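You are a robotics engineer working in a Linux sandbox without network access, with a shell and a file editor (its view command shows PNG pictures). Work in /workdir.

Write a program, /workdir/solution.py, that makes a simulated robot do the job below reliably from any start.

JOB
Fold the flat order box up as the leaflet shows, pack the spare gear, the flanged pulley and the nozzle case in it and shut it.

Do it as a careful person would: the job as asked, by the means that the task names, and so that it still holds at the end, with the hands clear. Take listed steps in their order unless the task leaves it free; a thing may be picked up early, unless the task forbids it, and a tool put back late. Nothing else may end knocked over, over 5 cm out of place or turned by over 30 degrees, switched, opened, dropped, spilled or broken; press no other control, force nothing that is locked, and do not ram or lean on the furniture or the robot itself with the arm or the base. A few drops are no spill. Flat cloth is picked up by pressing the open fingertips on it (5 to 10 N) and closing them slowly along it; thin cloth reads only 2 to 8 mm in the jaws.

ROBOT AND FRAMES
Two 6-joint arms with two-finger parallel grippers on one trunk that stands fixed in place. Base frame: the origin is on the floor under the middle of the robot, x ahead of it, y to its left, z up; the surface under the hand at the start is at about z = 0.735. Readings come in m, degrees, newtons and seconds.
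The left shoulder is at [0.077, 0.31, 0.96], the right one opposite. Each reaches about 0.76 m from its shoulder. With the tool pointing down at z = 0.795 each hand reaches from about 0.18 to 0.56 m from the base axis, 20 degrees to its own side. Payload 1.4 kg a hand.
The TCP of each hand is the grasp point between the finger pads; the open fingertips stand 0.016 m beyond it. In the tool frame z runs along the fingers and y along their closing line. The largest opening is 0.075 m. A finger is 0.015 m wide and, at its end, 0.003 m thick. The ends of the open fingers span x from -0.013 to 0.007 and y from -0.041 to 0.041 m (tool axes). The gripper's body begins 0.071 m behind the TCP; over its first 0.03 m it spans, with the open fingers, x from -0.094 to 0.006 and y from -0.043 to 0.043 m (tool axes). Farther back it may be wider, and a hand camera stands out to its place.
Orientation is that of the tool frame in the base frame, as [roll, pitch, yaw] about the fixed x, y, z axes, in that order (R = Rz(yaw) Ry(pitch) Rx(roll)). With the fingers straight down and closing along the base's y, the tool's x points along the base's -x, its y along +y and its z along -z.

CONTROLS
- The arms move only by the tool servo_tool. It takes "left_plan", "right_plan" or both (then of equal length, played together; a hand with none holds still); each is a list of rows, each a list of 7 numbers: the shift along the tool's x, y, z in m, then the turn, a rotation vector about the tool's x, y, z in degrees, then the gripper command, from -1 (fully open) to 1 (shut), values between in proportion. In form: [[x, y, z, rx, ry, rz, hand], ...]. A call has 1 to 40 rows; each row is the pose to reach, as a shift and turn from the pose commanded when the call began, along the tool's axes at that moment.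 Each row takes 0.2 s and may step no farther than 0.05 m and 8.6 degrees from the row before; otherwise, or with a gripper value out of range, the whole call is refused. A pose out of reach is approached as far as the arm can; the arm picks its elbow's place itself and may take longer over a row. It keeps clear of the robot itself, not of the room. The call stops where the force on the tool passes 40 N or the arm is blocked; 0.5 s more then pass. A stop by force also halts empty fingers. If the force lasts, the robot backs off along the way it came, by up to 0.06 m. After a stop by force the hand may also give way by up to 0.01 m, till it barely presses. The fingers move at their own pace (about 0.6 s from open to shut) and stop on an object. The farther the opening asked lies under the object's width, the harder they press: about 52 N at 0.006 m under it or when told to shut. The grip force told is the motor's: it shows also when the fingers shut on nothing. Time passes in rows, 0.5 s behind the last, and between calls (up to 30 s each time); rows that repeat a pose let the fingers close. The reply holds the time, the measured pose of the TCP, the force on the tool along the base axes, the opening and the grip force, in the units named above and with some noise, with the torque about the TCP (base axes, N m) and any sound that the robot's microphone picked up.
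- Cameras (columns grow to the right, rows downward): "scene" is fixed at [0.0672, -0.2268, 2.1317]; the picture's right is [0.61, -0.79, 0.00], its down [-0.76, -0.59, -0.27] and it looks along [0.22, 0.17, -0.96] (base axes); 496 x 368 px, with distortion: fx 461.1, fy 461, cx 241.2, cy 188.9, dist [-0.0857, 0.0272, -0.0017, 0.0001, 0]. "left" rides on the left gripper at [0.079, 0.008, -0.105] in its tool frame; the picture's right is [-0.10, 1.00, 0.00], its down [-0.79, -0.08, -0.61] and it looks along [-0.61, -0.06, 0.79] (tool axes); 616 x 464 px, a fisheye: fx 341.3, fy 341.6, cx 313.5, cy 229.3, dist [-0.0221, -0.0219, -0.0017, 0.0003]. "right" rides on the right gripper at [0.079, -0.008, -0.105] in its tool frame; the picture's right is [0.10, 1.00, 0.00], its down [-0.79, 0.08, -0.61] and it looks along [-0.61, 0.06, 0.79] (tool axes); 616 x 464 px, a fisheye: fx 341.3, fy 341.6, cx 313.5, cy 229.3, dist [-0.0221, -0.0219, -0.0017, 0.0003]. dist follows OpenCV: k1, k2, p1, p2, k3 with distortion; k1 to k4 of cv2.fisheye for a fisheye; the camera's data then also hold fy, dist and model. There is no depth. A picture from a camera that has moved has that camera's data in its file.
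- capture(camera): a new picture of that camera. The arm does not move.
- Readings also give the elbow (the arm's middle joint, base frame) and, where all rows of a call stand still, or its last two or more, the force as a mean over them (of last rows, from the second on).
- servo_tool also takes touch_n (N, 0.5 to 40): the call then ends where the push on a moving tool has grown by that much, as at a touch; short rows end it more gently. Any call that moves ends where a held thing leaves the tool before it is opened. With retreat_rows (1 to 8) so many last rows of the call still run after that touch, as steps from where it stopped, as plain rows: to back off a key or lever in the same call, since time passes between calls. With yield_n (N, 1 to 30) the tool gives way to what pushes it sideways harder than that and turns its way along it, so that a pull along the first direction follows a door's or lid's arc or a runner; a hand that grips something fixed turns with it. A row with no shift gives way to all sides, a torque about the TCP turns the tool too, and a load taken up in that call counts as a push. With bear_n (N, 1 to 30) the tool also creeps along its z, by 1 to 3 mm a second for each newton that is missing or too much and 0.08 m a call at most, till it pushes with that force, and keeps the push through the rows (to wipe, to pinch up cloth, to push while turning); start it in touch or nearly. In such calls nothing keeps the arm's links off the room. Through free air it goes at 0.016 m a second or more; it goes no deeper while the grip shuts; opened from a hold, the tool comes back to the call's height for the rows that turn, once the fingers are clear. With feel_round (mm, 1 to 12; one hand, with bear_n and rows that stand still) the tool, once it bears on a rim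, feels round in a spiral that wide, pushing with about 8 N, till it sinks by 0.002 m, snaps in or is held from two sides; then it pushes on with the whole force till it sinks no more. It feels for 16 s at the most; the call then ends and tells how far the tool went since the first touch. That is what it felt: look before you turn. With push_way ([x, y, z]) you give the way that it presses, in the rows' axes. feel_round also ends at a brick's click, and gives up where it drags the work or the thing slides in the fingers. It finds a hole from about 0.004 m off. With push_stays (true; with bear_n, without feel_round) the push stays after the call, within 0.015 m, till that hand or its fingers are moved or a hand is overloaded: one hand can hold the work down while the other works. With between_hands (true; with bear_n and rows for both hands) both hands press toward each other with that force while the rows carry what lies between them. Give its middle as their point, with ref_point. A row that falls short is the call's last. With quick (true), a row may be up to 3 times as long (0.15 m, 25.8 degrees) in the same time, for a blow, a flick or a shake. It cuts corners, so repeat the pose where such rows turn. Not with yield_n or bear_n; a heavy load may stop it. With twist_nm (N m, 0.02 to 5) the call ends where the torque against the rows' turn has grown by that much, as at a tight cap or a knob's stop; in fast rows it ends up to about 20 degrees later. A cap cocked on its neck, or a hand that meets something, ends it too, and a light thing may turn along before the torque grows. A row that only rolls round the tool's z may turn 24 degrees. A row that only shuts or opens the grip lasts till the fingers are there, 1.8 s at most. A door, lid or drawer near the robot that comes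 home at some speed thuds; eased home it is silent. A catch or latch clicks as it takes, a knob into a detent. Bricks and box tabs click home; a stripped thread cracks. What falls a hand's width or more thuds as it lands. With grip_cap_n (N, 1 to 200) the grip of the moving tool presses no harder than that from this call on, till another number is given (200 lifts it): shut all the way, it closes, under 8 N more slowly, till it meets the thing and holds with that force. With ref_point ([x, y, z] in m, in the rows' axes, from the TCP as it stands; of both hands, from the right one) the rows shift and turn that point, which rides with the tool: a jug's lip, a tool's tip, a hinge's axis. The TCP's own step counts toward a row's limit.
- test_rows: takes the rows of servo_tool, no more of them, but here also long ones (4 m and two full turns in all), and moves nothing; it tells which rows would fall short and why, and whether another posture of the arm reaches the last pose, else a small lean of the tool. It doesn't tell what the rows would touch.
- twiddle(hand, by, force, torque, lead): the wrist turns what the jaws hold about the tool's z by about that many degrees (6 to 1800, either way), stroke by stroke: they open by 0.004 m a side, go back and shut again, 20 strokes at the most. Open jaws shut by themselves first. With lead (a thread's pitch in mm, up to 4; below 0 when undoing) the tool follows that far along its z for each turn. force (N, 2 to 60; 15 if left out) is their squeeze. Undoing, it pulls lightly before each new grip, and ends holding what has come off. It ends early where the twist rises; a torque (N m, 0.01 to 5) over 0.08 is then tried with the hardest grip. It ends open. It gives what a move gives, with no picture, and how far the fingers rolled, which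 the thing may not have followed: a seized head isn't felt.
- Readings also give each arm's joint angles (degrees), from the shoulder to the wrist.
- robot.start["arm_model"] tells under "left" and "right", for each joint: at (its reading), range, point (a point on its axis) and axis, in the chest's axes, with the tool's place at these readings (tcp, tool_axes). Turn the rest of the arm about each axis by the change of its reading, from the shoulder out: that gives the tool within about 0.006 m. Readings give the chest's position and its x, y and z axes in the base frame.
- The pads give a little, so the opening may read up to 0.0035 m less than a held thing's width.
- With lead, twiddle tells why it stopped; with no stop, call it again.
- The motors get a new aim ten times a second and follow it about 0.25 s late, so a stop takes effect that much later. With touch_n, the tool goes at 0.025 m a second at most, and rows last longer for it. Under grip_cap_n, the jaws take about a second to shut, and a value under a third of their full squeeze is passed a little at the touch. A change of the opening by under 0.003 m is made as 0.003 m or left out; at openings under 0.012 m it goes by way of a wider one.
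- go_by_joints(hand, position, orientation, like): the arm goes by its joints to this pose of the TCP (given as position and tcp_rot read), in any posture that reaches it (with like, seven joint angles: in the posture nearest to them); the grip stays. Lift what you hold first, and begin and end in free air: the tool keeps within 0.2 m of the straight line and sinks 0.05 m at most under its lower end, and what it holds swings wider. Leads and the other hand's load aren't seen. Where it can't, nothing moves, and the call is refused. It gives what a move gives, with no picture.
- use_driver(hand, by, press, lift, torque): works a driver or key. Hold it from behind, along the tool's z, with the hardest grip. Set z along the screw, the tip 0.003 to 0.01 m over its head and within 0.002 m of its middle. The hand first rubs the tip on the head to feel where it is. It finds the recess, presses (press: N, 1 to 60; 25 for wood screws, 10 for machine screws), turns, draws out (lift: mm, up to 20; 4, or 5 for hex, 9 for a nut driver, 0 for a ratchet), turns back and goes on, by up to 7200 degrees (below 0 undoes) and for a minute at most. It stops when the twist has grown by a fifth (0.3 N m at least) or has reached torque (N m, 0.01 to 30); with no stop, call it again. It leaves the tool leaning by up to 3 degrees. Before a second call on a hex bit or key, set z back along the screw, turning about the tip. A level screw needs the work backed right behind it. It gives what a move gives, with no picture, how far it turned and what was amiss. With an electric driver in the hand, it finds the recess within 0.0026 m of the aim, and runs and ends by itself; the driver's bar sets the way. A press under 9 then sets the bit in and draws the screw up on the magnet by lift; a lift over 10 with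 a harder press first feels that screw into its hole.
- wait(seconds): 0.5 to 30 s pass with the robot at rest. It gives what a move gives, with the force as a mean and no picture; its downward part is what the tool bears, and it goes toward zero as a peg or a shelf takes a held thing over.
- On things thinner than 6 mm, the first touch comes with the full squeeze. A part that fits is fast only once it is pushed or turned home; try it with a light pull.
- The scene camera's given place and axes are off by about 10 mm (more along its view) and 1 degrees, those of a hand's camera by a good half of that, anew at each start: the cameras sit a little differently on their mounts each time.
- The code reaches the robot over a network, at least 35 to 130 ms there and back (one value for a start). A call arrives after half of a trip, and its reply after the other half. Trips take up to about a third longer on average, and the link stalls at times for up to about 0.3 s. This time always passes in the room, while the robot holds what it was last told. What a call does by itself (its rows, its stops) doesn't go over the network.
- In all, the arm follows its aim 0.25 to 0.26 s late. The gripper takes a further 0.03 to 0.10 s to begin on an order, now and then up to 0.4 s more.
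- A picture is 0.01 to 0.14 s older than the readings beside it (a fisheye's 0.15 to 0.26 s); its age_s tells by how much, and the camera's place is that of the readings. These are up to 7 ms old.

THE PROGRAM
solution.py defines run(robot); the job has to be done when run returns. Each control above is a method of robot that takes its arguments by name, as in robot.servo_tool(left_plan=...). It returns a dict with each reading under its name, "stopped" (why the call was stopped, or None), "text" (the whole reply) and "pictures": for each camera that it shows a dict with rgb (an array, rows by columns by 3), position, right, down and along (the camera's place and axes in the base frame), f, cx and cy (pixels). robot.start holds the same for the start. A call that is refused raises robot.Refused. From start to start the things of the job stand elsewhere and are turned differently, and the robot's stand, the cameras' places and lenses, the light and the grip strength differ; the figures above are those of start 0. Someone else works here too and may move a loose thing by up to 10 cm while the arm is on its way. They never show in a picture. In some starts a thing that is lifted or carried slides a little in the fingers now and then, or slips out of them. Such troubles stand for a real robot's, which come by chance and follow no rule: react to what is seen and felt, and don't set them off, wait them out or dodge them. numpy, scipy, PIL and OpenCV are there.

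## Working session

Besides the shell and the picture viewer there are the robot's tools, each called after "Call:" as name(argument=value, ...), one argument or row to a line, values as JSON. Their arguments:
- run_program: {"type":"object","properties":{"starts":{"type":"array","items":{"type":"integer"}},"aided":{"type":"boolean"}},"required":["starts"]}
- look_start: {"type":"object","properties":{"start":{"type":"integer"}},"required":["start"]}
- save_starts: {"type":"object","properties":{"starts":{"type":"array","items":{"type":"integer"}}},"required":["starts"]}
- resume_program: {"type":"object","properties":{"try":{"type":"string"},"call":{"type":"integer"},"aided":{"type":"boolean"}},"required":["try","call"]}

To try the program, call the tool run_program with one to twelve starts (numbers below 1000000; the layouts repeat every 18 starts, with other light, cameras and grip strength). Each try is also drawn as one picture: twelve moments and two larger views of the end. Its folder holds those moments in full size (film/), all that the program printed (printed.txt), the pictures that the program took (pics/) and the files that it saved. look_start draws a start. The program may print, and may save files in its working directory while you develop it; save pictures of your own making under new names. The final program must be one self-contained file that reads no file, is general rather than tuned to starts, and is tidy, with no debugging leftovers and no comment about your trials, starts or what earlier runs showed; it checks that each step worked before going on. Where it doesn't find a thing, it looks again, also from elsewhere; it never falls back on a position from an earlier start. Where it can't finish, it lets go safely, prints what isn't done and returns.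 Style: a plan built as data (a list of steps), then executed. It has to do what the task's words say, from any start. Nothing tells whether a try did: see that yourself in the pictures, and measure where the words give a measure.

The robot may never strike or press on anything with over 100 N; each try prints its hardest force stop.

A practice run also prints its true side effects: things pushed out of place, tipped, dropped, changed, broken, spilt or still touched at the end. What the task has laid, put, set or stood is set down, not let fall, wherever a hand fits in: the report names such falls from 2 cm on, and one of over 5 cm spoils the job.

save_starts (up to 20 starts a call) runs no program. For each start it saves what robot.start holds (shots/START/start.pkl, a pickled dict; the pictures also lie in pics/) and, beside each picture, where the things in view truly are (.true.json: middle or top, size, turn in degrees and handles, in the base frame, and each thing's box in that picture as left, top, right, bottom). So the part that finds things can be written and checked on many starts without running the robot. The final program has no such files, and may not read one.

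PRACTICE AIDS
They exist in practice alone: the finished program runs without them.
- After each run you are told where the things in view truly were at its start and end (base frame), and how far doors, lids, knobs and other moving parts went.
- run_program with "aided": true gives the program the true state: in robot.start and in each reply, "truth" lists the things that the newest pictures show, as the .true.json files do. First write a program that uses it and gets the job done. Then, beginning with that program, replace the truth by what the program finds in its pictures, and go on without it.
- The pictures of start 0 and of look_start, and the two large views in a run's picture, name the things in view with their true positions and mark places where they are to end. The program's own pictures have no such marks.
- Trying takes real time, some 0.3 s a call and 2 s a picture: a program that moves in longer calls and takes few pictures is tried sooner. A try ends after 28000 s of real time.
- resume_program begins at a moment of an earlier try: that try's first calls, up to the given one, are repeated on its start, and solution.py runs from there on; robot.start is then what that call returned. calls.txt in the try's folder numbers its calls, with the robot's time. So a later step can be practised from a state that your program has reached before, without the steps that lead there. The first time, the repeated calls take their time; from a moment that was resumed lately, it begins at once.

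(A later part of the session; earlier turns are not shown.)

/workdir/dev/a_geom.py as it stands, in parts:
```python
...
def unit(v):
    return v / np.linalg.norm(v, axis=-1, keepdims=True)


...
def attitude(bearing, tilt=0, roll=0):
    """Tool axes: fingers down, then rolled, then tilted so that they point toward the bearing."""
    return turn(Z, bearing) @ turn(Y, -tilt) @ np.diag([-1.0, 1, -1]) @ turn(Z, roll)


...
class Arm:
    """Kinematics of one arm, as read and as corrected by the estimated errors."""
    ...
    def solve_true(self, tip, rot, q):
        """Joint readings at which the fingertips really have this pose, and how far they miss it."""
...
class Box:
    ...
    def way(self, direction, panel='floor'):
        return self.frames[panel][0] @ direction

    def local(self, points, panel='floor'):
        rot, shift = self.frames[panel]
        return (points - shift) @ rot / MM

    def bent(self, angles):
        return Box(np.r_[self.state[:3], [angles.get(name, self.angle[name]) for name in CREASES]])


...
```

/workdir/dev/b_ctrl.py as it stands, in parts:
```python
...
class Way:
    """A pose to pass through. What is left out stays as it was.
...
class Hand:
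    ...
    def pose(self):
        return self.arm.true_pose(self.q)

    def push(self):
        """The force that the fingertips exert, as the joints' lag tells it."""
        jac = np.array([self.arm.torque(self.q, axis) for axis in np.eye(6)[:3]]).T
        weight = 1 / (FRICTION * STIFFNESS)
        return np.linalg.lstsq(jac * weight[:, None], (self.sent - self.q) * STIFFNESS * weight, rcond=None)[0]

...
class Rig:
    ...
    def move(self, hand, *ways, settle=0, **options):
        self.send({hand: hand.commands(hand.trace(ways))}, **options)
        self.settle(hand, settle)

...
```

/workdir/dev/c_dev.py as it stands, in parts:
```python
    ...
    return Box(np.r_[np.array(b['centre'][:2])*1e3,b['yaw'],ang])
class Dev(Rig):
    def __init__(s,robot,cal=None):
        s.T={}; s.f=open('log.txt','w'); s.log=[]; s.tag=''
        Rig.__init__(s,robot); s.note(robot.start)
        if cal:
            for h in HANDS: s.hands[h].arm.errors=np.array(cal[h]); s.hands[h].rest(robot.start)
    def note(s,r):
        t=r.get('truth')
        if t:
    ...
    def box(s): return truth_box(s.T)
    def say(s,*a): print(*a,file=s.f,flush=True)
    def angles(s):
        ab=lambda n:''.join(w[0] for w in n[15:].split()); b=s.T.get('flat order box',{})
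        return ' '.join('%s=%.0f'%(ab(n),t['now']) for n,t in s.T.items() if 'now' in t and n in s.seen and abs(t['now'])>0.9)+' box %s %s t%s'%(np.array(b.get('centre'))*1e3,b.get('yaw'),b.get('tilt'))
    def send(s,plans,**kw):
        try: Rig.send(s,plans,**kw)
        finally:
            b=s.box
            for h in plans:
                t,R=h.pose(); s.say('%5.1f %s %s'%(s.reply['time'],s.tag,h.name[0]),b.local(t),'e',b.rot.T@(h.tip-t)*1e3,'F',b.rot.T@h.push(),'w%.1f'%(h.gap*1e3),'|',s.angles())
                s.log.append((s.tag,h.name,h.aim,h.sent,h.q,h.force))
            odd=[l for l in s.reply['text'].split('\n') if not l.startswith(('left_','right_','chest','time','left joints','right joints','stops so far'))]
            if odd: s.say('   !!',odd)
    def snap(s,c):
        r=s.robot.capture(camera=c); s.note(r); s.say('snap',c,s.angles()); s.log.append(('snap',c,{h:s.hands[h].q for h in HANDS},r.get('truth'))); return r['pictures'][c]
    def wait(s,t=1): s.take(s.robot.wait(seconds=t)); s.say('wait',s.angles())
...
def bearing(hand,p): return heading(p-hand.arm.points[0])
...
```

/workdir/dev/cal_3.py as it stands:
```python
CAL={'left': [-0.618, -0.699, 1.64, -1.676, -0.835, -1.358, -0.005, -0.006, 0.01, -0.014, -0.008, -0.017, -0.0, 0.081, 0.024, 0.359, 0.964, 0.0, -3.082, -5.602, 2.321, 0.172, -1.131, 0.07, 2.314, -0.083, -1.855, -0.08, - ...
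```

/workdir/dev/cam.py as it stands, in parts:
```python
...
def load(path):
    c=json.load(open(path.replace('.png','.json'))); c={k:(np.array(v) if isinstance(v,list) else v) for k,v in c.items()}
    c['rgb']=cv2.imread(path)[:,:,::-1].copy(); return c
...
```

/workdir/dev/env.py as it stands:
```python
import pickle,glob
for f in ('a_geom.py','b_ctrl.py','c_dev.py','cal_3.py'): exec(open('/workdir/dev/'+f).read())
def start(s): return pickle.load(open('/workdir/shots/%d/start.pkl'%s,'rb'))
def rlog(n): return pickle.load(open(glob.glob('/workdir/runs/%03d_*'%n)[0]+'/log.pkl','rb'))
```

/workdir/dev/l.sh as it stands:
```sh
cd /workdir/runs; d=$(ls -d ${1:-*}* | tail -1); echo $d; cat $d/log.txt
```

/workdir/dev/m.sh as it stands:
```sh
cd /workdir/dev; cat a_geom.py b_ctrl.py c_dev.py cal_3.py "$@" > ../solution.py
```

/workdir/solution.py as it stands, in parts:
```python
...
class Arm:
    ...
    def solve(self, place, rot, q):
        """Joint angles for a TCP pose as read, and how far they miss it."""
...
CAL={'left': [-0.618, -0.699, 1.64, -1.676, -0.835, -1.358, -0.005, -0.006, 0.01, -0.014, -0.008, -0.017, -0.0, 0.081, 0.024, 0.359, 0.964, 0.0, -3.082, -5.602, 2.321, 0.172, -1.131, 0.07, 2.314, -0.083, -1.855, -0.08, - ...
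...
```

View /workdir/m0.png

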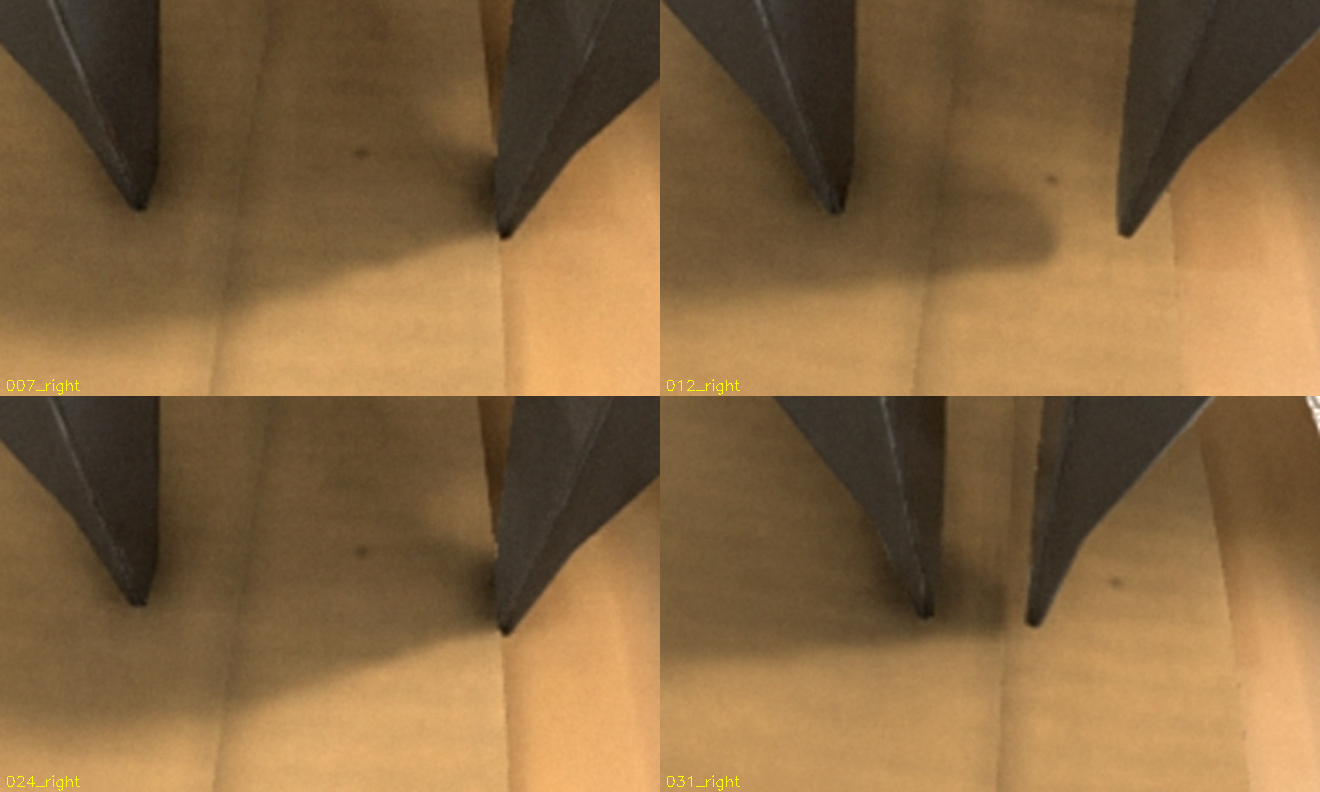

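```bash
cd /workdir; cat >> dev/c_dev.py <<'E'
def drag(G,R,target,on=(0,40)):
    G.tag='drag'; b=G.box; rot=attitude(bearing(R,b.origin),0,0); p=b.at([*on,3])
    G.move(R,Way(p+Z*0.05,rot,0.075),Way(p+Z*0.005,pace=0.01),Way(p,pace=0.003),Way(force=[0,0,-5]))
    for k in range(8):
        d=np.r_[target,0]-G.box.origin; d[2]=0
        if np.linalg.norm(d)<0.003: break
        G.move(R,Way(R.tip+d*min(1,0.06/np.linalg.norm(d)),force=unit(d)*2+[0,0,-5],pace=0.01),Way(force=[0,0,-5]))
    G.move(R,Way(force=[0,0,0]),Way(R.pose()[0]+Z*0.05))
E
cat > dev/p6.py <<'E'
def prog(G,L,R):
    drag(G,R,[0.405,-0.19])
    b=G.box; G.tag='R'
    rot=attitude(b.yaw-180,15,90); s=np.sign(rot[:,1]@b.way(X)); w=0.075
    off=-s*rot[:,1]*w/2
    G.move(R,Way(b.at([150,40,60])+off,rot,w))
    G.tag='L'; p=b.at([-45,-50,7]); rl=attitude(bearing(L,p),25)
    G.move(L,Way([0.42,0.1,0.92],rl),Way(p+Z*0.04,rl,0.06),Way(p+Z*0.008,pace=0.008))
    G.move(L,Way(p,pace=0.003),Way(force=[0,0,-8]))
    G.tag='R'; b=G.box
    def at(a,gap=0):
        bb=b.bent({'right side':a})
        return (bb.at([139.4,40,0],'right side')+rot[:,2]*0.012 if a<=105 else bb.at([128,40,0],'right side'))+off+b.way(X)*gap
    G.move(R,Way(at(0,0.008),pace=0.01),settle=1)
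    G.snap('right')
    now=0
    for top in (15,30,45,60,90,120,140):
        for a in list(range(now,top,15))+[top]:
            G.tag='up%d'%a; bb=b.bent({'right side':a})
            G.move(R,Way(at(a),force=bb.way([-2*(a<50),0,1.5],'right side'),pace=0.004))
        G.tag='rel'; back=max(0,top-70)
        G.move(R,Way(force=[0,0,0]),*[Way(at(a,0.005),pace=0.006) for a in range(top,back-1,-15)]); G.wait(2); now=back
        if top in (60,120): G.snap('right')
    G.wait(10); G.snap('right'); G.snap('scene')
E
sh dev/m.sh p6.py
```

```text
(no output)
```

Call:
run_program(
  starts=[3],
  aided=true,
)

```text
start 3: the program ran to its end; ended at 122 s after 67 calls; force stops 0; side effects: order box is still touched; picture: runs/016_start3/film.png
truly, at the start (base frame, m): flat order box middle [0.489, -0.182, 0.736], turned 177.0 degrees; spare gear middle [0.403, 0.12, 0.754], turned -78.0 degrees; flat order box inside top [0.489, -0.184, 0.738], turned 177.0 degrees; flanged pulley middle [0.484, 0.138, 0.754], turned -78.0 degrees; nozzle case middle [0.565, 0.156, 0.754], turned -74.0 degrees; flat order box right side middle [0.373, -0.176, 0.736], turned to 0.0 degrees (shut 90.0, open 0.0); flat order box right front ear middle [0.379, -0.074, 0.736], turned to -0.0 degrees (shut 90.0, open 0.0); flat order box right back ear middle [0.368, -0.276, 0.736], turned to 0.0 degrees (shut 90.0, open 0.0); flat order box front wall middle [0.494, -0.082, 0.736], turned to -0.0 degrees (shut 90.0, open 0.0); flat order box wall top middle [0.496, -0.054, 0.736], turned to -0.0 degrees (shut 90.0, open 0.0); flat order box inner wall middle [0.497, -0.028, 0.736], turned to 0.0 degrees (shut 90.0, open 0.0); flat order box back wall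 middle [0.483, -0.283, 0.736], turned to -0.0 degrees (shut 90.0, open 0.0); flat order box right lid wing middle [0.373, -0.376, 0.736], turned to 0.0 degrees (shut 90.0, open 0.0); flat order box lid middle [0.478, -0.378, 0.736], turned to 0.0 degrees (shut 90.0, open 0.0); flat order box left side middle [0.604, -0.189, 0.736], turned to 0.0 degrees (shut 90.0, open 0.0); flat order box left front ear middle [0.61, -0.087, 0.736], turned to -0.0 degrees (shut 90.0, open 0.0)
truly, at the end (base frame, m): flat order box middle [0.41, -0.192, 0.736], turned -177.0 degrees; spare gear middle [0.403, 0.12, 0.754], turned -78.0 degrees; flat order box inside top [0.41, -0.194, 0.738], turned -177.0 degrees; flanged pulley middle [0.484, 0.138, 0.754], turned -78.0 degrees; nozzle case middle [0.565, 0.156, 0.754], turned -74.0 degrees; flat order box front wall middle [0.405, -0.091, 0.737], turned to 0.1 degrees (shut 90.0, open 0.0); flat order box right side middle [0.294, -0.197, 0.737], turned to 0.4 degrees (shut 90.0, open 0.0); flat order box wall top middle [0.404, -0.064, 0.737], turned to 0.0 degrees (shut 90.0, open 0.0); flat order box left front ear middle [0.521, -0.084, 0.737], turned to 0.1 degrees (shut 90.0, open 0.0); flat order box left side middle [0.525, -0.187, 0.737], turned to 0.1 degrees (shut 90.0, open 0.0); flat order box right back ear middle [0.299, -0.297, 0.737], turned to 0.1 degrees (shut 90.0, open 0.0); flat order box inner wall middle [0.403, -0.037, 0.737], turned to 0.0 degrees (shut 90.0, open 0.0); flat order box back wall middle [0.415, -0.293, 0.736], turned to 0.0 degrees (shut 90.0, open 0.0); flat order box right front ear middle [0.29, -0.095, 0.737], turned to -0.0 degrees (shut 90.0, open 0.0); flat order box left back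 ear middle [0.53, -0.287, 0.737], turned to 0.2 degrees (shut 90.0, open 0.0); flat order box right lid wing middle [0.314, -0.396, 0.737], turned to 0.1 degrees (shut 90.0, open 0.0)
truly, parts that move: flat order box right side turns from 90 (shut) to 0 (open) degrees: 0 at the start, 0 to 8.4 on the way, 0.4 at the end; flat order box right front ear turns from 90 (shut) to 0 (open) degrees: -0 at the start, -0 to -0 on the way, -0 at the end; flat order box right back ear turns from 90 (shut) to 0 (open) degrees: 0 at the start, 0 to 0.1 on the way, 0.1 at the end; flat order box front wall turns from 90 (shut) to 0 (open) degrees: -0 at the start, -0 to 0.1 on the way, 0.1 at the end; flat order box wall top turns from 90 (shut) to 0 (open) degrees: -0 at the start, -0 to -0 on the way, 0 at the end; flat order box inner wall turns from 90 (shut) to 0 (open) degrees: 0 at the start, 0 to 0 on the way, 0 at the end; flat order box back wall turns from 90 (shut) to 0 (open) degrees: -0 at the start, -0.1 to -0 on the way, 0 at the end; flat order box right lid wing turns from 90 (shut) to 0 (open) degrees: 0 at the start, 0 to 0.1 on the way, 0.1 at the end
```

```bash
sh /workdir/dev/l.sh | sed 's/ *box \[/ [/; s/ w7[0-9.]* //' | cut -c1-130
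```

```text
016_start3
  5.0 drag r [ 0.5 40.   1.1] e [-0.5  0.   1.9] F [ 0.1  0.1 -6. ]| [ 489. -182.  736.] 177.0 t0
  6.9 drag r [21.2 40.9  2.9] e [8.1 2.7 0.1] F [ 0.7 -0.  -5.8]| [ 458. -185.  736.] 178.0 t0
  8.9 drag r [42.8 44.6  3.3] e [ 7.2  2.9 -0.3] F [ 0.6 -0.  -5.7]| [ 425. -186.  736.] 179.0 t0
 10.2 drag r [49.1 45.4  3.1] e [ 7.7  3.3 -0.1] F [ 0.7  0.2 -4. ]| [ 411. -188.  736.] 180.0 t0
 11.2 drag r [49.4 46.4  3.7] e [ 7.4  3.2 -0.7] F [ 0.5  0.2 -5.8]| [ 405. -189.  736.] -180.0 t0
 12.7 drag r [51.7 45.7 53.8] e [-2.2  0.7 -0.1] F [-0.3 -0.1  2.2]| [ 405. -189.  736.] -180.0 t0
 16.9 R r [114.3  40.7  69.9] e [-0.6 -0.7 -0.2] F [-1.1 -0.7 -2.9]| [ 405. -189.  736.] -180.0 t0
 25.5 L l [-44.7 -48.6  17.6] e [-0.3 -1.4 -2.6] F [-0.8  0.8 -2.7] w59.1 | [ 405. -189.  736.] -180.0 t0
 27.5 L l [-42.3 -50.4   4.4] e [-2.7  0.4  2.6] F [-0.1 -0.1 -8. ] w59.1 | [ 405. -189.  736.] -180.0 t0
 29.7 R r [109.5  40.3  -2.7] e [-1.4 -0.3  0.8] F [0.4 0.5 1.7]| [ 405. -189.  736.] -180.0 t0
 30.5 R r [109.5  40.   -3.2] e [-1.4 -0.   1.3] F [0.8 0.8 3. ]| [ 405. -189.  736.] -180.0 t0
snap right [ 405. -189.  736.] -180.0 t0
 31.7 up0 r [97.8 38.7 -0.5] e [ 2.2  1.3 -1.4] F [-0.8  0.7  3.3]| [ 405. -189.  736.] -180.0 t0
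 33.0 up15 r [98.9 38.4 10.8] e [ 1.6 -0.1 -0.3] F [-0.2  1.3  6.2]| rs=8 [ 406. -189.  737.] -179.0 t0
 34.6 rel r [108.1  38.3  -3.3] e [-1.4 -0.1  1.4] F [-1.7 -1.5 -5.7]| rs=1 [ 406. -189.  736.] -179.0 t0
wait rs=1 [ 406. -189.  736.] -179.0 t0
 38.1 up0 r [97.6 37.6 -0.6] e [ 4.2  0.6 -1.3] F [-1.8 -0.3 -0.4]| [ 406. -189.  736.] -179.0 t0
 39.4 up15 r [99.6 37.5 11.3] e [ 1.9 -0.3 -0.8] F [-0.9  0.8  4.5]| rs=8 [ 407. -190.  737.] -179.0 t0
 40.8 up30 r [80.8 35.8 28.4] e [16.2  1.5 -6.1] F [1.1 1.5 5.1]| [ 407. -190.  736.] -179.0 t0
 43.0 rel r [109.1  36.7  -2.8] e [-1.4  0.4  0.9] F [-0.8 -0.6 -2.2]| [ 407. -190.  736.] -179.0 t0
wait [ 407. -190.  736.] -179.0 t0
 46.4 up0 r [98.  35.9  0.6] e [ 4.8  1.3 -2.5] F [-2.3 -0.4 -0.4]| rs=1 [ 407. -190.  736.] -179.0 t0
 47.8 up15 r [99.  36.3 11.1] e [ 2.5  0.9 -0.5] F [0.4 1.9 7.8]| rs=8 [ 407. -190.  737.] -179.0 t0
 49.1 up30 r [82.6 33.9 29.7] e [16.1  0.7 -7.5] F [-0.1  0.6  2. ]| [ 408. -191.  736.] -178.0 t0
 50.5 up45 r [71.7 34.1 40.9] e [19.6  0.7 -8.4] F [1.6 1.2 3.9]| [ 408. -191.  736.] -178.0 t0
 53.2 rel r [110.4  32.9  -2.5] e [-1.   1.3  0.6] F [-0.8 -0.3 -1.8]| [ 408. -191.  736.] -178.0 t0
wait [ 408. -191.  736.] -178.0 t0
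 56.7 up0 r [98.5 32.4  0.8] e [ 5.8  2.  -2.7] F [-0.8  0.8  2.9]| [ 408. -191.  736.] -178.0 t0
 58.1 up15 r [100.6  33.3  11.9] e [ 3.5  1.1 -1.4] F [-1.1  1.   3. ]| rs=7 [ 409. -191.  737.] -178.0 t0
 59.4 up30 r [80.5 33.  31. ] e [19.1  0.6 -8.7] F [-0.1  0.5  1.3]| [ 409. -192.  736.] -178.0 t0
 60.8 up45 r [72.6 33.3 40.6] e [19.7  0.5 -8.2] F [2.6 1.6 5.4]| [ 409. -192.  736.] -178.0 t0
 62.1 up60 r [69.2 32.9 46.2] e [13.5  1.2 -5.9] F [3.3 1.9 7.3]| [ 409. -192.  736.] -178.0 t0
 65.5 rel r [110.9  32.6  -3. ] e [-0.6  0.6  1.1] F [-1.4 -0.8 -4.2]| [ 409. -192.  736.] -178.0 t0
wait [ 409. -192.  736.] -178.0 t0
snap right [ 409. -192.  736.] -178.0 t0
 69.1 up0 r [99.1 32.   0.4] e [ 7.2  1.3 -2.3] F [-1.3  0.2  0.1]| [ 410. -192.  736.] -178.0 t0
 70.6 up15 r [100.2  32.7  12. ] e [ 4.8  0.7 -1.4] F [-0.3  1.4  4.8]| rs=7 [ 410. -192.  736.] -178.0 t0
 72.0 up30 r [82.3 31.7 31. ] e [18.9  0.  -8.8] F [-1.3 -0.1 -1.7]| [ 410. -192.  736.] -177.0 t0
 73.3 up45 r [74.1 32.3 40.7] e [19.8 -0.2 -8.3] F [1.6 1.2 3.4]| [ 410. -192.  736.] -177.0 t0
 74.7 up60 r [70.  31.6 46.9] e [14.2  1.  -6.6] F [1.8 1.1 4. ]| [ 410. -192.  736.] -177.0 t0
 76.0 up75 r [60.7 32.7 50.5] e [12.2  0.6 -5. ] F [0.7 0.5 1.6]| [ 410. -192.  736.] -177.0 t0
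 77.4 up90 r [49.  34.1 52.1] e [11.5 -0.2 -4.6] F [0.9 0.4 1.7]| [ 410. -192.  736.] -177.0 t0
 80.7 rel r [107.4  31.9  21.9] e [-1.2 -0.4  0.3] F [-2.8 -1.8 -7.5]| [ 410. -192.  736.] -177.0 t0
wait [ 410. -192.  736.] -177.0 t0
 84.2 up20 r [86.7 31.5 21.1] e [17.8  0.1 -6.5] F [-1.5 -0.5 -2.6]| [ 410. -192.  736.] -177.0 t0
 85.6 up35 r [76.8 32.2 35. ] e [22.3 -0.4 -9.1] F [1.8 1.2 3.8]| [ 410. -192.  736.] -177.0 t0
 86.9 up50 r [77.1 32.4 41.1] e [13.8 -0.2 -5.7] F [2.6 1.4 5.8]| [ 410. -192.  736.] -177.0 t0
 88.3 up65 r [66.9 32.8 48.5] e [13.7  0.  -6.1] F [1.7 0.9 3.3]| [ 410. -192.  736.] -177.0 t0
 89.6 up80 r [56.2 33.3 50.7] e [12.6  0.1 -4.1] F [1.5 0.8 3. ]| [ 410. -192.  736.] -177.0 t0
 91.0 up95 r [45.5 34.6 51.5] e [10.8 -0.5 -4. ] F [1.3 0.6 2.4]| [ 410. -192.  736.] -177.0 t0
 91.9 up110 r [41.3 35.6 48.7] e [ 9.8 -1.2 -2.7] F [0.6 0.2 1.2]| [ 410. -192.  736.] -177.0 t0
 92.9 up120 r [36.3 35.4 45.8] e [ 8.9 -0.7 -2.3] F [0.6 0.4 1.4]| [ 410. -192.  736.] -177.0 t0
 95.8 rel r [89.2 32.4 40.3] e [ 0.1 -0.1  0.1] F [-0.7 -0.3 -1.9]| [ 410. -192.  736.] -177.0 t0
wait [ 410. -192.  736.] -177.0 t0
snap right [ 410. -192.  736.] -177.0 t0
 99.4 up50 r [78.6 31.7 39.7] e [12.4  0.6 -4.4] F [-0.2 -0.1 -0.3]| [ 410. -192.  736.] -177.0 t0
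100.7 up65 r [68.  33.3 46.9] e [12.6 -0.5 -4.5] F [1.7 0.9 3.9]| [ 410. -192.  736.] -177.0 t0
102.1 up80 r [56.4 33.8 50.7] e [12.5 -0.4 -4.2] F [1.9 1.  4.2]| [ 410. -192.  736.] -177.0 t0
103.4 up95 r [44.8 35.2 51.3] e [11.6 -1.1 -3.9] F [1.1 0.4 2.2]| [ 410. -192.  736.] -177.0 t0
104.4 up110 r [42.  35.6 48. ] e [ 9.1 -1.2 -2. ] F [0.4 0.2 1.2]| [ 410. -192.  736.] -177.0 t0
105.5 up125 r [34.7 36.2 43.8] e [ 7.8 -1.4 -1.8] F [0.3 0.1 1.1]| [ 410. -192.  736.] -177.0 t0
106.7 up140 r [32.  36.9 35.3] e [ 3.1 -1.7  0.5] F [0.5 0.2 1.3]| [ 410. -192.  736.] -177.0 t0
109.2 rel r [72.5 33.1 47.3] e [ 1.3  0.1 -0.8] F [-1.3 -0.7 -3.2]| [ 410. -192.  736.] -177.0 t0
wait [ 410. -192.  736.] -177.0 t0
wait [ 410. -192.  736.] -177.0 t0
snap right [ 410. -192.  736.] -177.0 t0
snap scene [ 410. -192.  736.] -177.0 t0
```

```bash
cd /workdir; python3 - <<'E'
s=open('dev/c_dev.py').read()
s=s.replace("""+' box %s %s t%s'%(np.array(b.get('centre'))*1e3,b.get('yaw'),b.get('tilt'))""","""+s.where(b)
    def where(s,b):
        t=' @%d,%d,%d %d t%d'%(*np.round(np.array(b['centre'])*1e3),b['yaw']%360,b['tilt']); old=getattr(s,'_w',''); s._w=t
        return t if t!=old else ''""")
s=s.replace("""s.say('%5.1f %s %s'%(s.reply['time'],s.tag,h.name[0]),b.local(t),'e',b.rot.T@(h.tip-t)*1e3,'F',b.rot.T@h.push(),'w%.1f'%(h.gap*1e3),'|',s.angles())""","""s.tag.startswith('_') or s.say('%s %s'%(s.tag,h.name[0]),I(b.local(t)),'e',I(b.rot.T@(h.tip-t)*1e3),'F',','.join('%.1f'%v for v in b.rot.T@h.push()),'w%.0f'%(h.gap*1e3),s.angles())""")
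s=s.replace("class Dev(Rig):","I=lambda v:','.join('%d'%round(x) for x in v)\nclass Dev(Rig):")
s=s.replace("G.tag='drag'","G.tag='_drag'")
open('dev/c_dev.py','w').write(s)
E
cat > dev/p6.py <<'E'
def prog(G,L,R):
    drag(G,R,[0.395,-0.21])
    b=G.box; G.tag='_R'; y=20
    rot=attitude(b.yaw-180,28,90); s=np.sign(rot[:,1]@b.way(X)); w=0.075
    off=-s*rot[:,1]*w/2
    G.move(R,Way(b.at([150,y,60])+off,rot,w))
    G.tag='_L'; p=b.at([-35,-40,7]); rl=attitude(bearing(L,p),30)
    G.move(L,Way([0.42,0.1,0.92],rl),Way(p+Z*0.04,rl,0.06),Way(p+Z*0.008,pace=0.008))
    G.move(L,Way(p,pace=0.003),Way(force=[0,0,-10]))
    G.tag='R'; b=G.box
    def at(a,gap=0):
        bb=b.bent({'right side':a})
        return (bb.at([139.4,y,0],'right side')+rot[:,2]*0.028 if a<=60 else bb.at([120,y,0],'right side'))+off+b.way(X)*gap
    G.move(R,Way(at(0,0.004)-rot[:,2]*0.04,pace=0.01),Way(at(0,0.004),pace=0.01))
    now=0
    for top in (30,60,90,120,145):
        for a in list(range(now+15,top,15))+[top]:
            G.tag='up%d'%a; bb=b.bent({'right side':a})
            G.move(R,Way(at(a),force=bb.way([-1.5*(a<40),0,2.5],'right side'),pace=0.004))
        G.tag='rel'; back=max(0,top-75)
        G.move(R,Way(force=[0,0,0]),*[Way(at(a,0.004),pace=0.006) for a in range(top,back-1,-15)]); G.wait(2); now=back
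        if top in (60,120): G.snap('right')
    G.wait(10); G.snap('right'); G.snap('scene')
E
sh dev/m.sh p6.py
```

```text
(no output)
```

Call:
run_program(
  starts=[3],
  aided=true,
)

```text
start 3: the program ran to its end; ended at 30 s after 12 calls; force stops 0; side effects: order box is still touched; picture: runs/017_start3/film.png
truly, at the start (base frame, m): flat order box middle [0.489, -0.182, 0.736], turned 177.0 degrees; spare gear middle [0.403, 0.12, 0.754], turned -78.0 degrees; flat order box inside top [0.489, -0.184, 0.738], turned 177.0 degrees; flanged pulley middle [0.484, 0.138, 0.754], turned -78.0 degrees; nozzle case middle [0.565, 0.156, 0.754], turned -74.0 degrees; flat order box right side middle [0.373, -0.176, 0.736], turned to 0.0 degrees (shut 90.0, open 0.0); flat order box right front ear middle [0.379, -0.074, 0.736], turned to -0.0 degrees (shut 90.0, open 0.0); flat order box right back ear middle [0.368, -0.276, 0.736], turned to 0.0 degrees (shut 90.0, open 0.0); flat order box front wall middle [0.494, -0.082, 0.736], turned to -0.0 degrees (shut 90.0, open 0.0); flat order box wall top middle [0.496, -0.054, 0.736], turned to -0.0 degrees (shut 90.0, open 0.0); flat order box inner wall middle [0.497, -0.028, 0.736], turned to 0.0 degrees (shut 90.0, open 0.0); flat order box back wall middle [0.483, -0.283, 0.736], turned to -0.0 degrees (shut 90.0, open 0.0); flat order box right lid wing middle [0.373, -0.376, 0.736], turned to 0.0 degrees (shut 90.0, open 0.0); flat order box lid middle [0.478, -0.378, 0.736], turned to 0.0 degrees (shut 90.0, open 0.0); flat order box left side middle [0.604, -0.189, 0.736], turned to 0.0 degrees (shut 90.0, open 0.0); flat order box left front ear middle [0.61, -0.087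, 0.736], turned to -0.0 degrees (shut 90.0, open 0.0)
truly, at the end (base frame, m): flat order box middle [0.394, -0.209, 0.736], turned -180.0 degrees; spare gear middle [0.403, 0.12, 0.754], turned -78.0 degrees; flat order box inside top [0.394, -0.211, 0.738], turned -180.0 degrees; flanged pulley middle [0.484, 0.138, 0.754], turned -78.0 degrees; nozzle case middle [0.565, 0.156, 0.754], turned -74.0 degrees; flat order box front wall middle [0.394, -0.109, 0.736], turned to 0.0 degrees (shut 90.0, open 0.0); flat order box wall top middle [0.394, -0.081, 0.737], turned to 0.0 degrees (shut 90.0, open 0.0); flat order box right side middle [0.279, -0.21, 0.737], turned to 0.1 degrees (shut 90.0, open 0.0); flat order box left side middle [0.51, -0.209, 0.737], turned to 0.1 degrees (shut 90.0, open 0.0); flat order box left front ear middle [0.51, -0.106, 0.737], turned to 0.0 degrees (shut 90.0, open 0.0); flat order box inner wall middle [0.394, -0.054, 0.737], turned to 0.0 degrees (shut 90.0, open 0.0); flat order box right back ear middle [0.279, -0.31, 0.737], turned to 0.2 degrees (shut 90.0, open 0.0); flat order box right front ear middle [0.279, -0.107, 0.737], turned to 0.0 degrees (shut 90.0, open 0.0); flat order box back wall middle [0.395, -0.31, 0.736], turned to 0.0 degrees (shut 90.0, open 0.0); flat order box left back ear middle [0.51, -0.309, 0.737], turned to 0.3 degrees (shut 90.0, open 0.0); flat order box right lid wing middle [0.29, -0.409, 0.737], turned to 0.1 degrees (shut 90.0, open 0.0)
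truly, parts that move: flat order box right side turns from 90 (shut) to 0 (open) degrees: 0 at the start, 0 to 0.1 on the way, 0.1 at the end; flat order box right front ear turns from 90 (shut) to 0 (open) degrees: -0 at the start, -0 to -0 on the way, 0 at the end; flat order box right back ear turns from 90 (shut) to 0 (open) degrees: 0 at the start, 0 to 0.2 on the way, 0.2 at the end; flat order box front wall turns from 90 (shut) to 0 (open) degrees: -0 at the start, -0 to 0.1 on the way, 0 at the end; flat order box wall top turns from 90 (shut) to 0 (open) degrees: -0 at the start, -0 to -0 on the way, 0 at the end; flat order box inner wall turns from 90 (shut) to 0 (open) degrees: 0 at the start, 0 to 0 on the way, 0 at the end; flat order box back wall turns from 90 (shut) to 0 (open) degrees: -0 at the start, -0 to -0 on the way, 0 at the end; flat order box right lid wing turns from 90 (shut) to 0 (open) degrees: 0 at the start, 0 to 0.1 on the way, 0.1 at the end
TROUBLE the right hand cannot reach [ 0.3 -0.2  0.8] [ 11.  -5. 176. -20.  94. 104.]
```

```bash
sh /workdir/dev/l.sh | cut -c1-200
```

```text
017_start3
TROUBLE the right hand cannot reach [ 0.3 -0.2  0.8] [ 11.  -5. 176. -20.  94. 104.]
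snap scene  @394,-209,736 180 t0
```

```bash
cd /workdir/dev; python3 - <<'E'
from env import *
st=start(3); a=Arm(st,'right'); a.errors=np.array(CAL['right'])
for y in (-0.23,-0.18,-0.14):
  for tl in (20,24,28,35):
    rot=attitude(0,tl,90); out=[]
    for z in (0.72,0.76,0.80):
        q,m=a.solve_true(np.array([0.256+0.028*np.sin(np.radians(tl))+0.033,y,z]),rot,np.array([20,0,150,0,90,90.])); out.append(I(q))
    print(y,tl,out)
E
sed -i 's/\[0.395,-0.21\]/[0.395,-0.17]/; s/y=20/y=0/; s/180,28,90/180,24,90/; s/\[-35,-40,7\]); rl=attitude(bearing(L,p),30)/[-50,-35,7]); rl=attitude(bearing(L,p),26)/' p6.py; sh m.sh p6.py
```

```text
-0.23 20 ['8,19,166,-26,91,102', '8,2,164,-7,91,102', '8,-11,160,11,91,102']
-0.23 24 ['8,22,169,-35,92,102', '8,2,167,-14,92,102', '8,-14,163,5,92,102']
-0.23 28 ['9,26,172,-47,93,102', '9,2,171,-23,93,102', '9,-16,167,0,93,102']
-0.23 35 ['10,40,176,-72,94,103', '10,9,177,-42,94,103', '10,-17,173,-12,94,103']
-0.18 20 ['23,20,162,-22,96,117', '23,5,160,-5,96,117', '23,-7,156,11,96,117']
-0.18 24 ['25,22,165,-30,98,118', '25,5,164,-12,98,118', '25,-9,160,6,98,118']
-0.18 28 ['26,25,168,-39,100,118', '26,5,167,-19,100,118', '26,-10,163,0,100,118']
-0.18 35 ['29,34,172,-59,105,119', '29,10,172,-35,105,119', '29,-11,169,-11,105,119']
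-0.14 20 ['34,22,157,-17,99,127', '34,9,155,-2,99,127', '34,-2,152,12,99,127']
-0.14 24 ['36,23,160,-24,102,128', '36,8,158,-8,102,128', '36,-4,155,7,102,128']
-0.14 28 ['37,25,162,-31,105,129', '37,9,161,-14,105,129', '37,-4,158,2,105,129']
-0.14 35 ['41,31,166,-46,110,130', '41,12,166,-28,110,130', '41,-4,163,-8,110,130']
```

Call:
run_program(
  starts=[3],
  aided=true,
)

```text
start 3: the program ran to its end; ended at 13 s after 7 calls; force stops 0; side effects: none; picture: runs/018_start3/film.png
truly, at the start (base frame, m): flat order box middle [0.489, -0.182, 0.736], turned 177.0 degrees; spare gear middle [0.403, 0.12, 0.754], turned -78.0 degrees; flat order box inside top [0.489, -0.184, 0.738], turned 177.0 degrees; flanged pulley middle [0.484, 0.138, 0.754], turned -78.0 degrees; nozzle case middle [0.565, 0.156, 0.754], turned -74.0 degrees; flat order box right side middle [0.373, -0.176, 0.736], turned to 0.0 degrees (shut 90.0, open 0.0); flat order box right front ear middle [0.379, -0.074, 0.736], turned to -0.0 degrees (shut 90.0, open 0.0); flat order box right back ear middle [0.368, -0.276, 0.736], turned to 0.0 degrees (shut 90.0, open 0.0); flat order box front wall middle [0.494, -0.082, 0.736], turned to -0.0 degrees (shut 90.0, open 0.0); flat order box wall top middle [0.496, -0.054, 0.736], turned to -0.0 degrees (shut 90.0, open 0.0); flat order box inner wall middle [0.497, -0.028, 0.736], turned to 0.0 degrees (shut 90.0, open 0.0); flat order box back wall middle [0.483, -0.283, 0.736], turned to -0.0 degrees (shut 90.0, open 0.0); flat order box right lid wing middle [0.373, -0.376, 0.736], turned to 0.0 degrees (shut 90.0, open 0.0); flat order box lid middle [0.478, -0.378, 0.736], turned to 0.0 degrees (shut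 90.0, open 0.0); flat order box left side middle [0.604, -0.189, 0.736], turned to 0.0 degrees (shut 90.0, open 0.0); flat order box left front ear middle [0.61, -0.087, 0.736], turned to -0.0 degrees (shut 90.0, open 0.0)
truly, at the end (base frame, m): flat order box middle [0.397, -0.169, 0.736], turned -179.0 degrees; spare gear middle [0.403, 0.12, 0.754], turned -78.0 degrees; flat order box inside top [0.397, -0.171, 0.738], turned -179.0 degrees; flanged pulley middle [0.484, 0.138, 0.754], turned -78.0 degrees; nozzle case middle [0.565, 0.156, 0.754], turned -74.0 degrees; flat order box right side middle [0.281, -0.172, 0.737], turned to 0.1 degrees (shut 90.0, open 0.0); flat order box back wall middle [0.399, -0.27, 0.736], turned to 0.0 degrees (shut 90.0, open 0.0); flat order box right back ear middle [0.284, -0.272, 0.737], turned to 0.2 degrees (shut 90.0, open 0.0); flat order box front wall middle [0.394, -0.069, 0.737], turned to 0.0 degrees (shut 90.0, open 0.0); flat order box right front ear middle [0.279, -0.07, 0.737], turned to 0.1 degrees (shut 90.0, open 0.0); flat order box wall top middle [0.393, -0.041, 0.737], turned to 0.0 degrees (shut 90.0, open 0.0); flat order box lid middle [0.402, -0.366, 0.736], turned to -0.0 degrees (shut 90.0, open 0.0); flat order box left side middle [0.512, -0.167, 0.737], turned to 0.1 degrees (shut 90.0, open 0.0); flat order box right lid wing middle [0.296, -0.371, 0.737], turned to 0.0 degrees (shut 90.0, open 0.0); flat order box left back ear middle [0.515, -0.267, 0.737], turned to 0.2 degrees (shut 90.0, open 0.0); flat order box inner wall middle [0.393, -0.014, 0.737], turned to 0.0 degrees (shut 90.0, open 0.0)
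truly, parts that move: flat order box right side turns from 90 (shut) to 0 (open) degrees: 0 at the start, 0 to 0.1 on the way, 0.1 at the end; flat order box right front ear turns from 90 (shut) to 0 (open) degrees: -0 at the start, -0 to 0.1 on the way, 0.1 at the end; flat order box right back ear turns from 90 (shut) to 0 (open) degrees: 0 at the start, 0 to 0.2 on the way, 0.2 at the end; flat order box front wall turns from 90 (shut) to 0 (open) degrees: -0 at the start, -0 to -0 on the way, 0 at the end; flat order box wall top turns from 90 (shut) to 0 (open) degrees: -0 at the start, -0 to -0 on the way, 0 at the end; flat order box inner wall turns from 90 (shut) to 0 (open) degrees: 0 at the start, 0 to 0 on the way, 0 at the end; flat order box back wall turns from 90 (shut) to 0 (open) degrees: -0 at the start, -0 to -0 on the way, 0 at the end; flat order box right lid wing turns from 90 (shut) to 0 (open) degrees: 0 at the start, 0 to 0 on the way, 0 at the end
TROUBLE the right hand cannot reach [ 0.3 -0.2  0.8] [ 30. -15. 161.  12. 100. 122.]
```

```bash
sh /workdir/dev/l.sh | cut -c1-200
```

```text
018_start3
TROUBLE the right hand cannot reach [ 0.3 -0.2  0.8] [ 30. -15. 161.  12. 100. 122.]
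snap scene  @397,-169,736 181 t0
```

```bash
cd /workdir/dev; sed -i 's/180,24,90/180,26,-90/' p6.py; sh m.sh p6.py; cat > dry.py <<'E'
import sys,pickle,json,os,numpy as np
os.makedirs('/tmp/dry',exist_ok=True); os.chdir('/tmp/dry')
N={}; exec(open('/workdir/solution.py').read(),N)
from scipy.spatial.transform import Rotation
S=int(sys.argv[1]) if len(sys.argv)>1 else 3
class Fake:
    class Refused(Exception): pass
    def __init__(s):
        s.start=pickle.load(open('/workdir/shots/%d/start.pkl'%S,'rb')); s.start['truth']=s.truth=json.load(open('/workdir/shots/%d/pics/000_right.true.json'%S))['things']
        s.r=dict(s.start); s.r['text']=''; s.arm={h:N['Arm'](s.start,h) for h in N['HANDS']}; s.n=0
    def servo_tool(s,**k):
        s.r=dict(s.r); s.n+=1
        for h in N['HANDS']:
            pl=k.get(h+'_plan')
            if not pl: continue
            p,R=N['read_pose'](s.r,h); q=np.array(s.r[h+'_joint angles'])[N['JOINTS']]
            for row in pl:
                row=np.array(row); p2=p+R@row[:3]; R2=R@N['from_vector'](row[3:6]); q,m=s.arm[h].solve(p2,R2,q)
                if m>1e-3 or (q<s.arm[h].low).any() or (q>s.arm[h].high).any(): print('command out of reach',h,p2,q)
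            s.r[h+'_position']=p2; s.r[h+'_tcp_rot']=Rotation.from_matrix(R2).as_euler('xyz',degrees=True); s.r[h+'_joint angles']=np.insert(q,2,0); s.r[h+'_gripper_width']=(1-row[6])/2*0.075
        return s.r
    def capture(s,camera): return dict(s.r,pictures=s.start['pictures'])
    def wait(s,seconds): return s.r
def drag(G,R,target,**k): G.T['flat order box']['centre'][:2]=target[:2]; G.T['flat order box']['yaw']=target[2] if len(target)>2 else 180
N['drag']=drag
r=Fake(); N['run'](r); print('dry run: calls',r.n)
E
python3 dry.py
```

```text
dry run: calls 35
```

Call:
run_program(
  starts=[3],
  aided=true,
)

```text
start 3: the program ran to its end; ended at 71 s after 37 calls; force stops 0; side effects: order box is still touched; order box right side is still touched; picture: runs/019_start3/film.png
truly, at the start (base frame, m): flat order box middle [0.489, -0.182, 0.736], turned 177.0 degrees; spare gear middle [0.403, 0.12, 0.754], turned -78.0 degrees; flat order box inside top [0.489, -0.184, 0.738], turned 177.0 degrees; flanged pulley middle [0.484, 0.138, 0.754], turned -78.0 degrees; nozzle case middle [0.565, 0.156, 0.754], turned -74.0 degrees; flat order box right side middle [0.373, -0.176, 0.736], turned to 0.0 degrees (shut 90.0, open 0.0); flat order box right front ear middle [0.379, -0.074, 0.736], turned to -0.0 degrees (shut 90.0, open 0.0); flat order box right back ear middle [0.368, -0.276, 0.736], turned to 0.0 degrees (shut 90.0, open 0.0); flat order box front wall middle [0.494, -0.082, 0.736], turned to -0.0 degrees (shut 90.0, open 0.0); flat order box wall top middle [0.496, -0.054, 0.736], turned to -0.0 degrees (shut 90.0, open 0.0); flat order box inner wall middle [0.497, -0.028, 0.736], turned to 0.0 degrees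 (shut 90.0, open 0.0); flat order box back wall middle [0.483, -0.283, 0.736], turned to -0.0 degrees (shut 90.0, open 0.0); flat order box right lid wing middle [0.373, -0.376, 0.736], turned to 0.0 degrees (shut 90.0, open 0.0); flat order box lid middle [0.478, -0.378, 0.736], turned to 0.0 degrees (shut 90.0, open 0.0); flat order box left side middle [0.604, -0.189, 0.736], turned to 0.0 degrees (shut 90.0, open 0.0); flat order box left front ear middle [0.61, -0.087, 0.736], turned to -0.0 degrees (shut 90.0, open 0.0)
truly, at the end (base frame, m): flat order box middle [0.399, -0.172, 0.737], turned -177.0 degrees; spare gear middle [0.403, 0.12, 0.754], turned -78.0 degrees; flat order box inside top [0.399, -0.173, 0.738], turned -177.0 degrees; flanged pulley middle [0.484, 0.138, 0.754], turned -78.0 degrees; nozzle case middle [0.565, 0.156, 0.754], turned -74.0 degrees; flat order box right side middle [0.297, -0.176, 0.758], turned to 63.0 degrees (shut 90.0, open 0.0); flat order box front wall middle [0.394, -0.071, 0.737], turned to 0.0 degrees (shut 90.0, open 0.0); flat order box left side middle [0.515, -0.166, 0.737], turned to 0.6 degrees (shut 90.0, open 0.0); flat order box left front ear middle [0.51, -0.064, 0.737], turned to 0.0 degrees (shut 90.0, open 0.0); flat order box wall top middle [0.393, -0.044, 0.737], turned to 0.0 degrees (shut 90.0, open 0.0); flat order box right front ear middle [0.292, -0.074, 0.758], turned to 0.1 degrees (shut 90.0, open 0.0); flat order box right back ear middle [0.301, -0.276, 0.758], turned to 0.2 degrees (shut 90.0, open 0.0); flat order box inner wall middle [0.392, -0.017, 0.737], turned to -0.0 degrees (shut 90.0, open 0.0); flat order box back wall middle [0.404, -0.272, 0.737], turned to 0.0 degrees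 (shut 90.0, open 0.0); flat order box left back ear middle [0.519, -0.266, 0.737], turned to 0.2 degrees (shut 90.0, open 0.0); flat order box right lid wing middle [0.303, -0.376, 0.737], turned to 0.0 degrees (shut 90.0, open 0.0)
truly, parts that move: flat order box right side turns from 90 (shut) to 0 (open) degrees: 0 at the start, 0 to 63 on the way, 63 at the end; flat order box right front ear turns from 90 (shut) to 0 (open) degrees: -0 at the start, -0 to 0.1 on the way, 0.1 at the end; flat order box right back ear turns from 90 (shut) to 0 (open) degrees: 0 at the start, 0 to 0.2 on the way, 0.2 at the end; flat order box front wall turns from 90 (shut) to 0 (open) degrees: -0 at the start, -0 to -0 on the way, 0 at the end; flat order box wall top turns from 90 (shut) to 0 (open) degrees: -0 at the start, -0 to -0 on the way, 0 at the end; flat order box inner wall turns from 90 (shut) to 0 (open) degrees: 0 at the start, 0 to 0 on the way, -0 at the end; flat order box back wall turns from 90 (shut) to 0 (open) degrees: -0 at the start, -0 to 0.2 on the way, 0 at the end; flat order box right lid wing turns from 90 (shut) to 0 (open) degrees: 0 at the start, 0 to 0 on the way, 0 at the end
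TROUBLE a move was stopped: s: [42.5, 13.2, 0.0, 144.8, 1.1, 103.7, -46.7]
right_elbow: [0.119, -0.246, 1.2171]
right hand out of reach, approached as far as the arm can: row 1 (row 1: the arm would meet the other arm; short by 0.004 m and 0.0 degrees)
right joints allow a turn about the tool's z of: [0.0, -70.0]
chest position: [-0.0002, -0.0002, 0.9601]
chest axes: [[1.0, 0.0, 0.0002], [0.0, 1.0, 0.0], [-0.0002, 0.0, 1.0]]
```

```bash
sh /workdir/dev/l.sh | cut -c1-200
```

```text
019_start3
R r 98,1,-9 e 0,-1,0 F -0.8,-0.2,-1.3 w75  @396,-169,736 181 t0
up15 r 92,-1,4 e 1,1,-1 F -3.2,0.3,-0.3 w75 rs=9 @396,-169,737 181 t0
up30 r 91,-3,13 e -2,0,3 F -2.0,0.4,2.3 w75 rs=17 @397,-170,737 182 t0
rel r 100,-1,-10 e -2,-2,1 F 0.5,-0.2,1.6 w75 rs=4 @397,-170,736 182 t0
wait rs=4
up15 r 91,-4,5 e 2,1,-1 F -0.9,0.0,3.3 w75 rs=11 @397,-170,737 182 t0
up30 r 89,-2,14 e -1,0,2 F -1.5,0.2,2.9 w75 rs=20
up45 r 85,-2,23 e -4,0,3 F -1.0,0.4,3.8 w75 rs=32 @397,-170,737 182 t1
up60 r 81,-2,28 e -9,-2,6 F -2.7,0.5,2.5 w75 rs=40 @398,-171,737 182 t1
rel r 101,-2,-10 e -1,-2,1 F 1.7,-0.1,3.1 w75 rs=17 @398,-171,736 182 t0
wait rs=17
snap right rs=17
up15 r 85,-8,9 e 9,4,-5 F -0.1,0.2,2.0 w75 rs=23
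up30 r 84,-7,17 e 6,4,-2 F -0.5,0.3,2.5 w75 rs=31 @398,-171,737 182 t0
up45 r 82,-5,25 e 1,2,1 F -0.1,0.4,4.2 w75 rs=38
up60 r 76,-5,31 e -4,1,3 F -1.8,0.6,2.8 w75 rs=48
up75 r 72,-4,41 e -3,0,4 F -1.4,0.4,3.0 w75 rs=58 @398,-171,737 182 t1
up90 r 70,-3,41 e -9,0,6 F -3.9,1.3,-1.8 w75 rs=61 @398,-171,737 182 t0
rel r 102,-3,3 e -3,-1,1 F -1.7,0.7,-2.9 w75 rs=28 @399,-171,736 182 t0
wait rs=28
up30 r 85,-9,19 e 6,5,-4 F -3.8,1.1,-4.0 w75 rs=32
up45 r 79,-8,29 e 4,5,-3 F -3.2,1.1,-2.9 w75 rs=44
up60 r 73,-8,33 e 1,5,0 F -3.5,1.3,-2.5 w75 rs=54 @399,-171,737 182 t0
up75 r 72,-5,42 e -3,2,3 F -3.3,1.1,-1.5 w75 rs=60
up90 r 70,-7,42 e -8,2,5 F -4.5,1.5,-2.5 w75 rs=63 @399,-172,737 183 t0
up105 r 70,-7,42 e 0,0,0 F 0.0,0.0,0.0 w75 rs=63
   !! ['right hand out of reach, approached as far as the arm can: row 1 (row 1: the arm would meet the other arm; short by 0.004 m and 0.0 degrees)']
TROUBLE a move was stopped: s: [42.5, 13.2, 0.0, 144.8, 1.1, 103.7, -46.7]
right_elbow: [0.119, -0.246, 1.2171]
right hand out of reach, approached as far as the arm can: row 1 (row 1: the arm would meet the other arm; short by 0.004 m and 0.0 degrees)
right joints allow a turn about the tool's z of: [0.0, -70.0]
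chest position: [-0.0002, -0.0002, 0.9601]
chest axes: [[1.0, 0.0, 0.0002], [0.0, 1.0, 0.0], [-0.0002, 0.0, 1.0]]
snap scene rs=63
```

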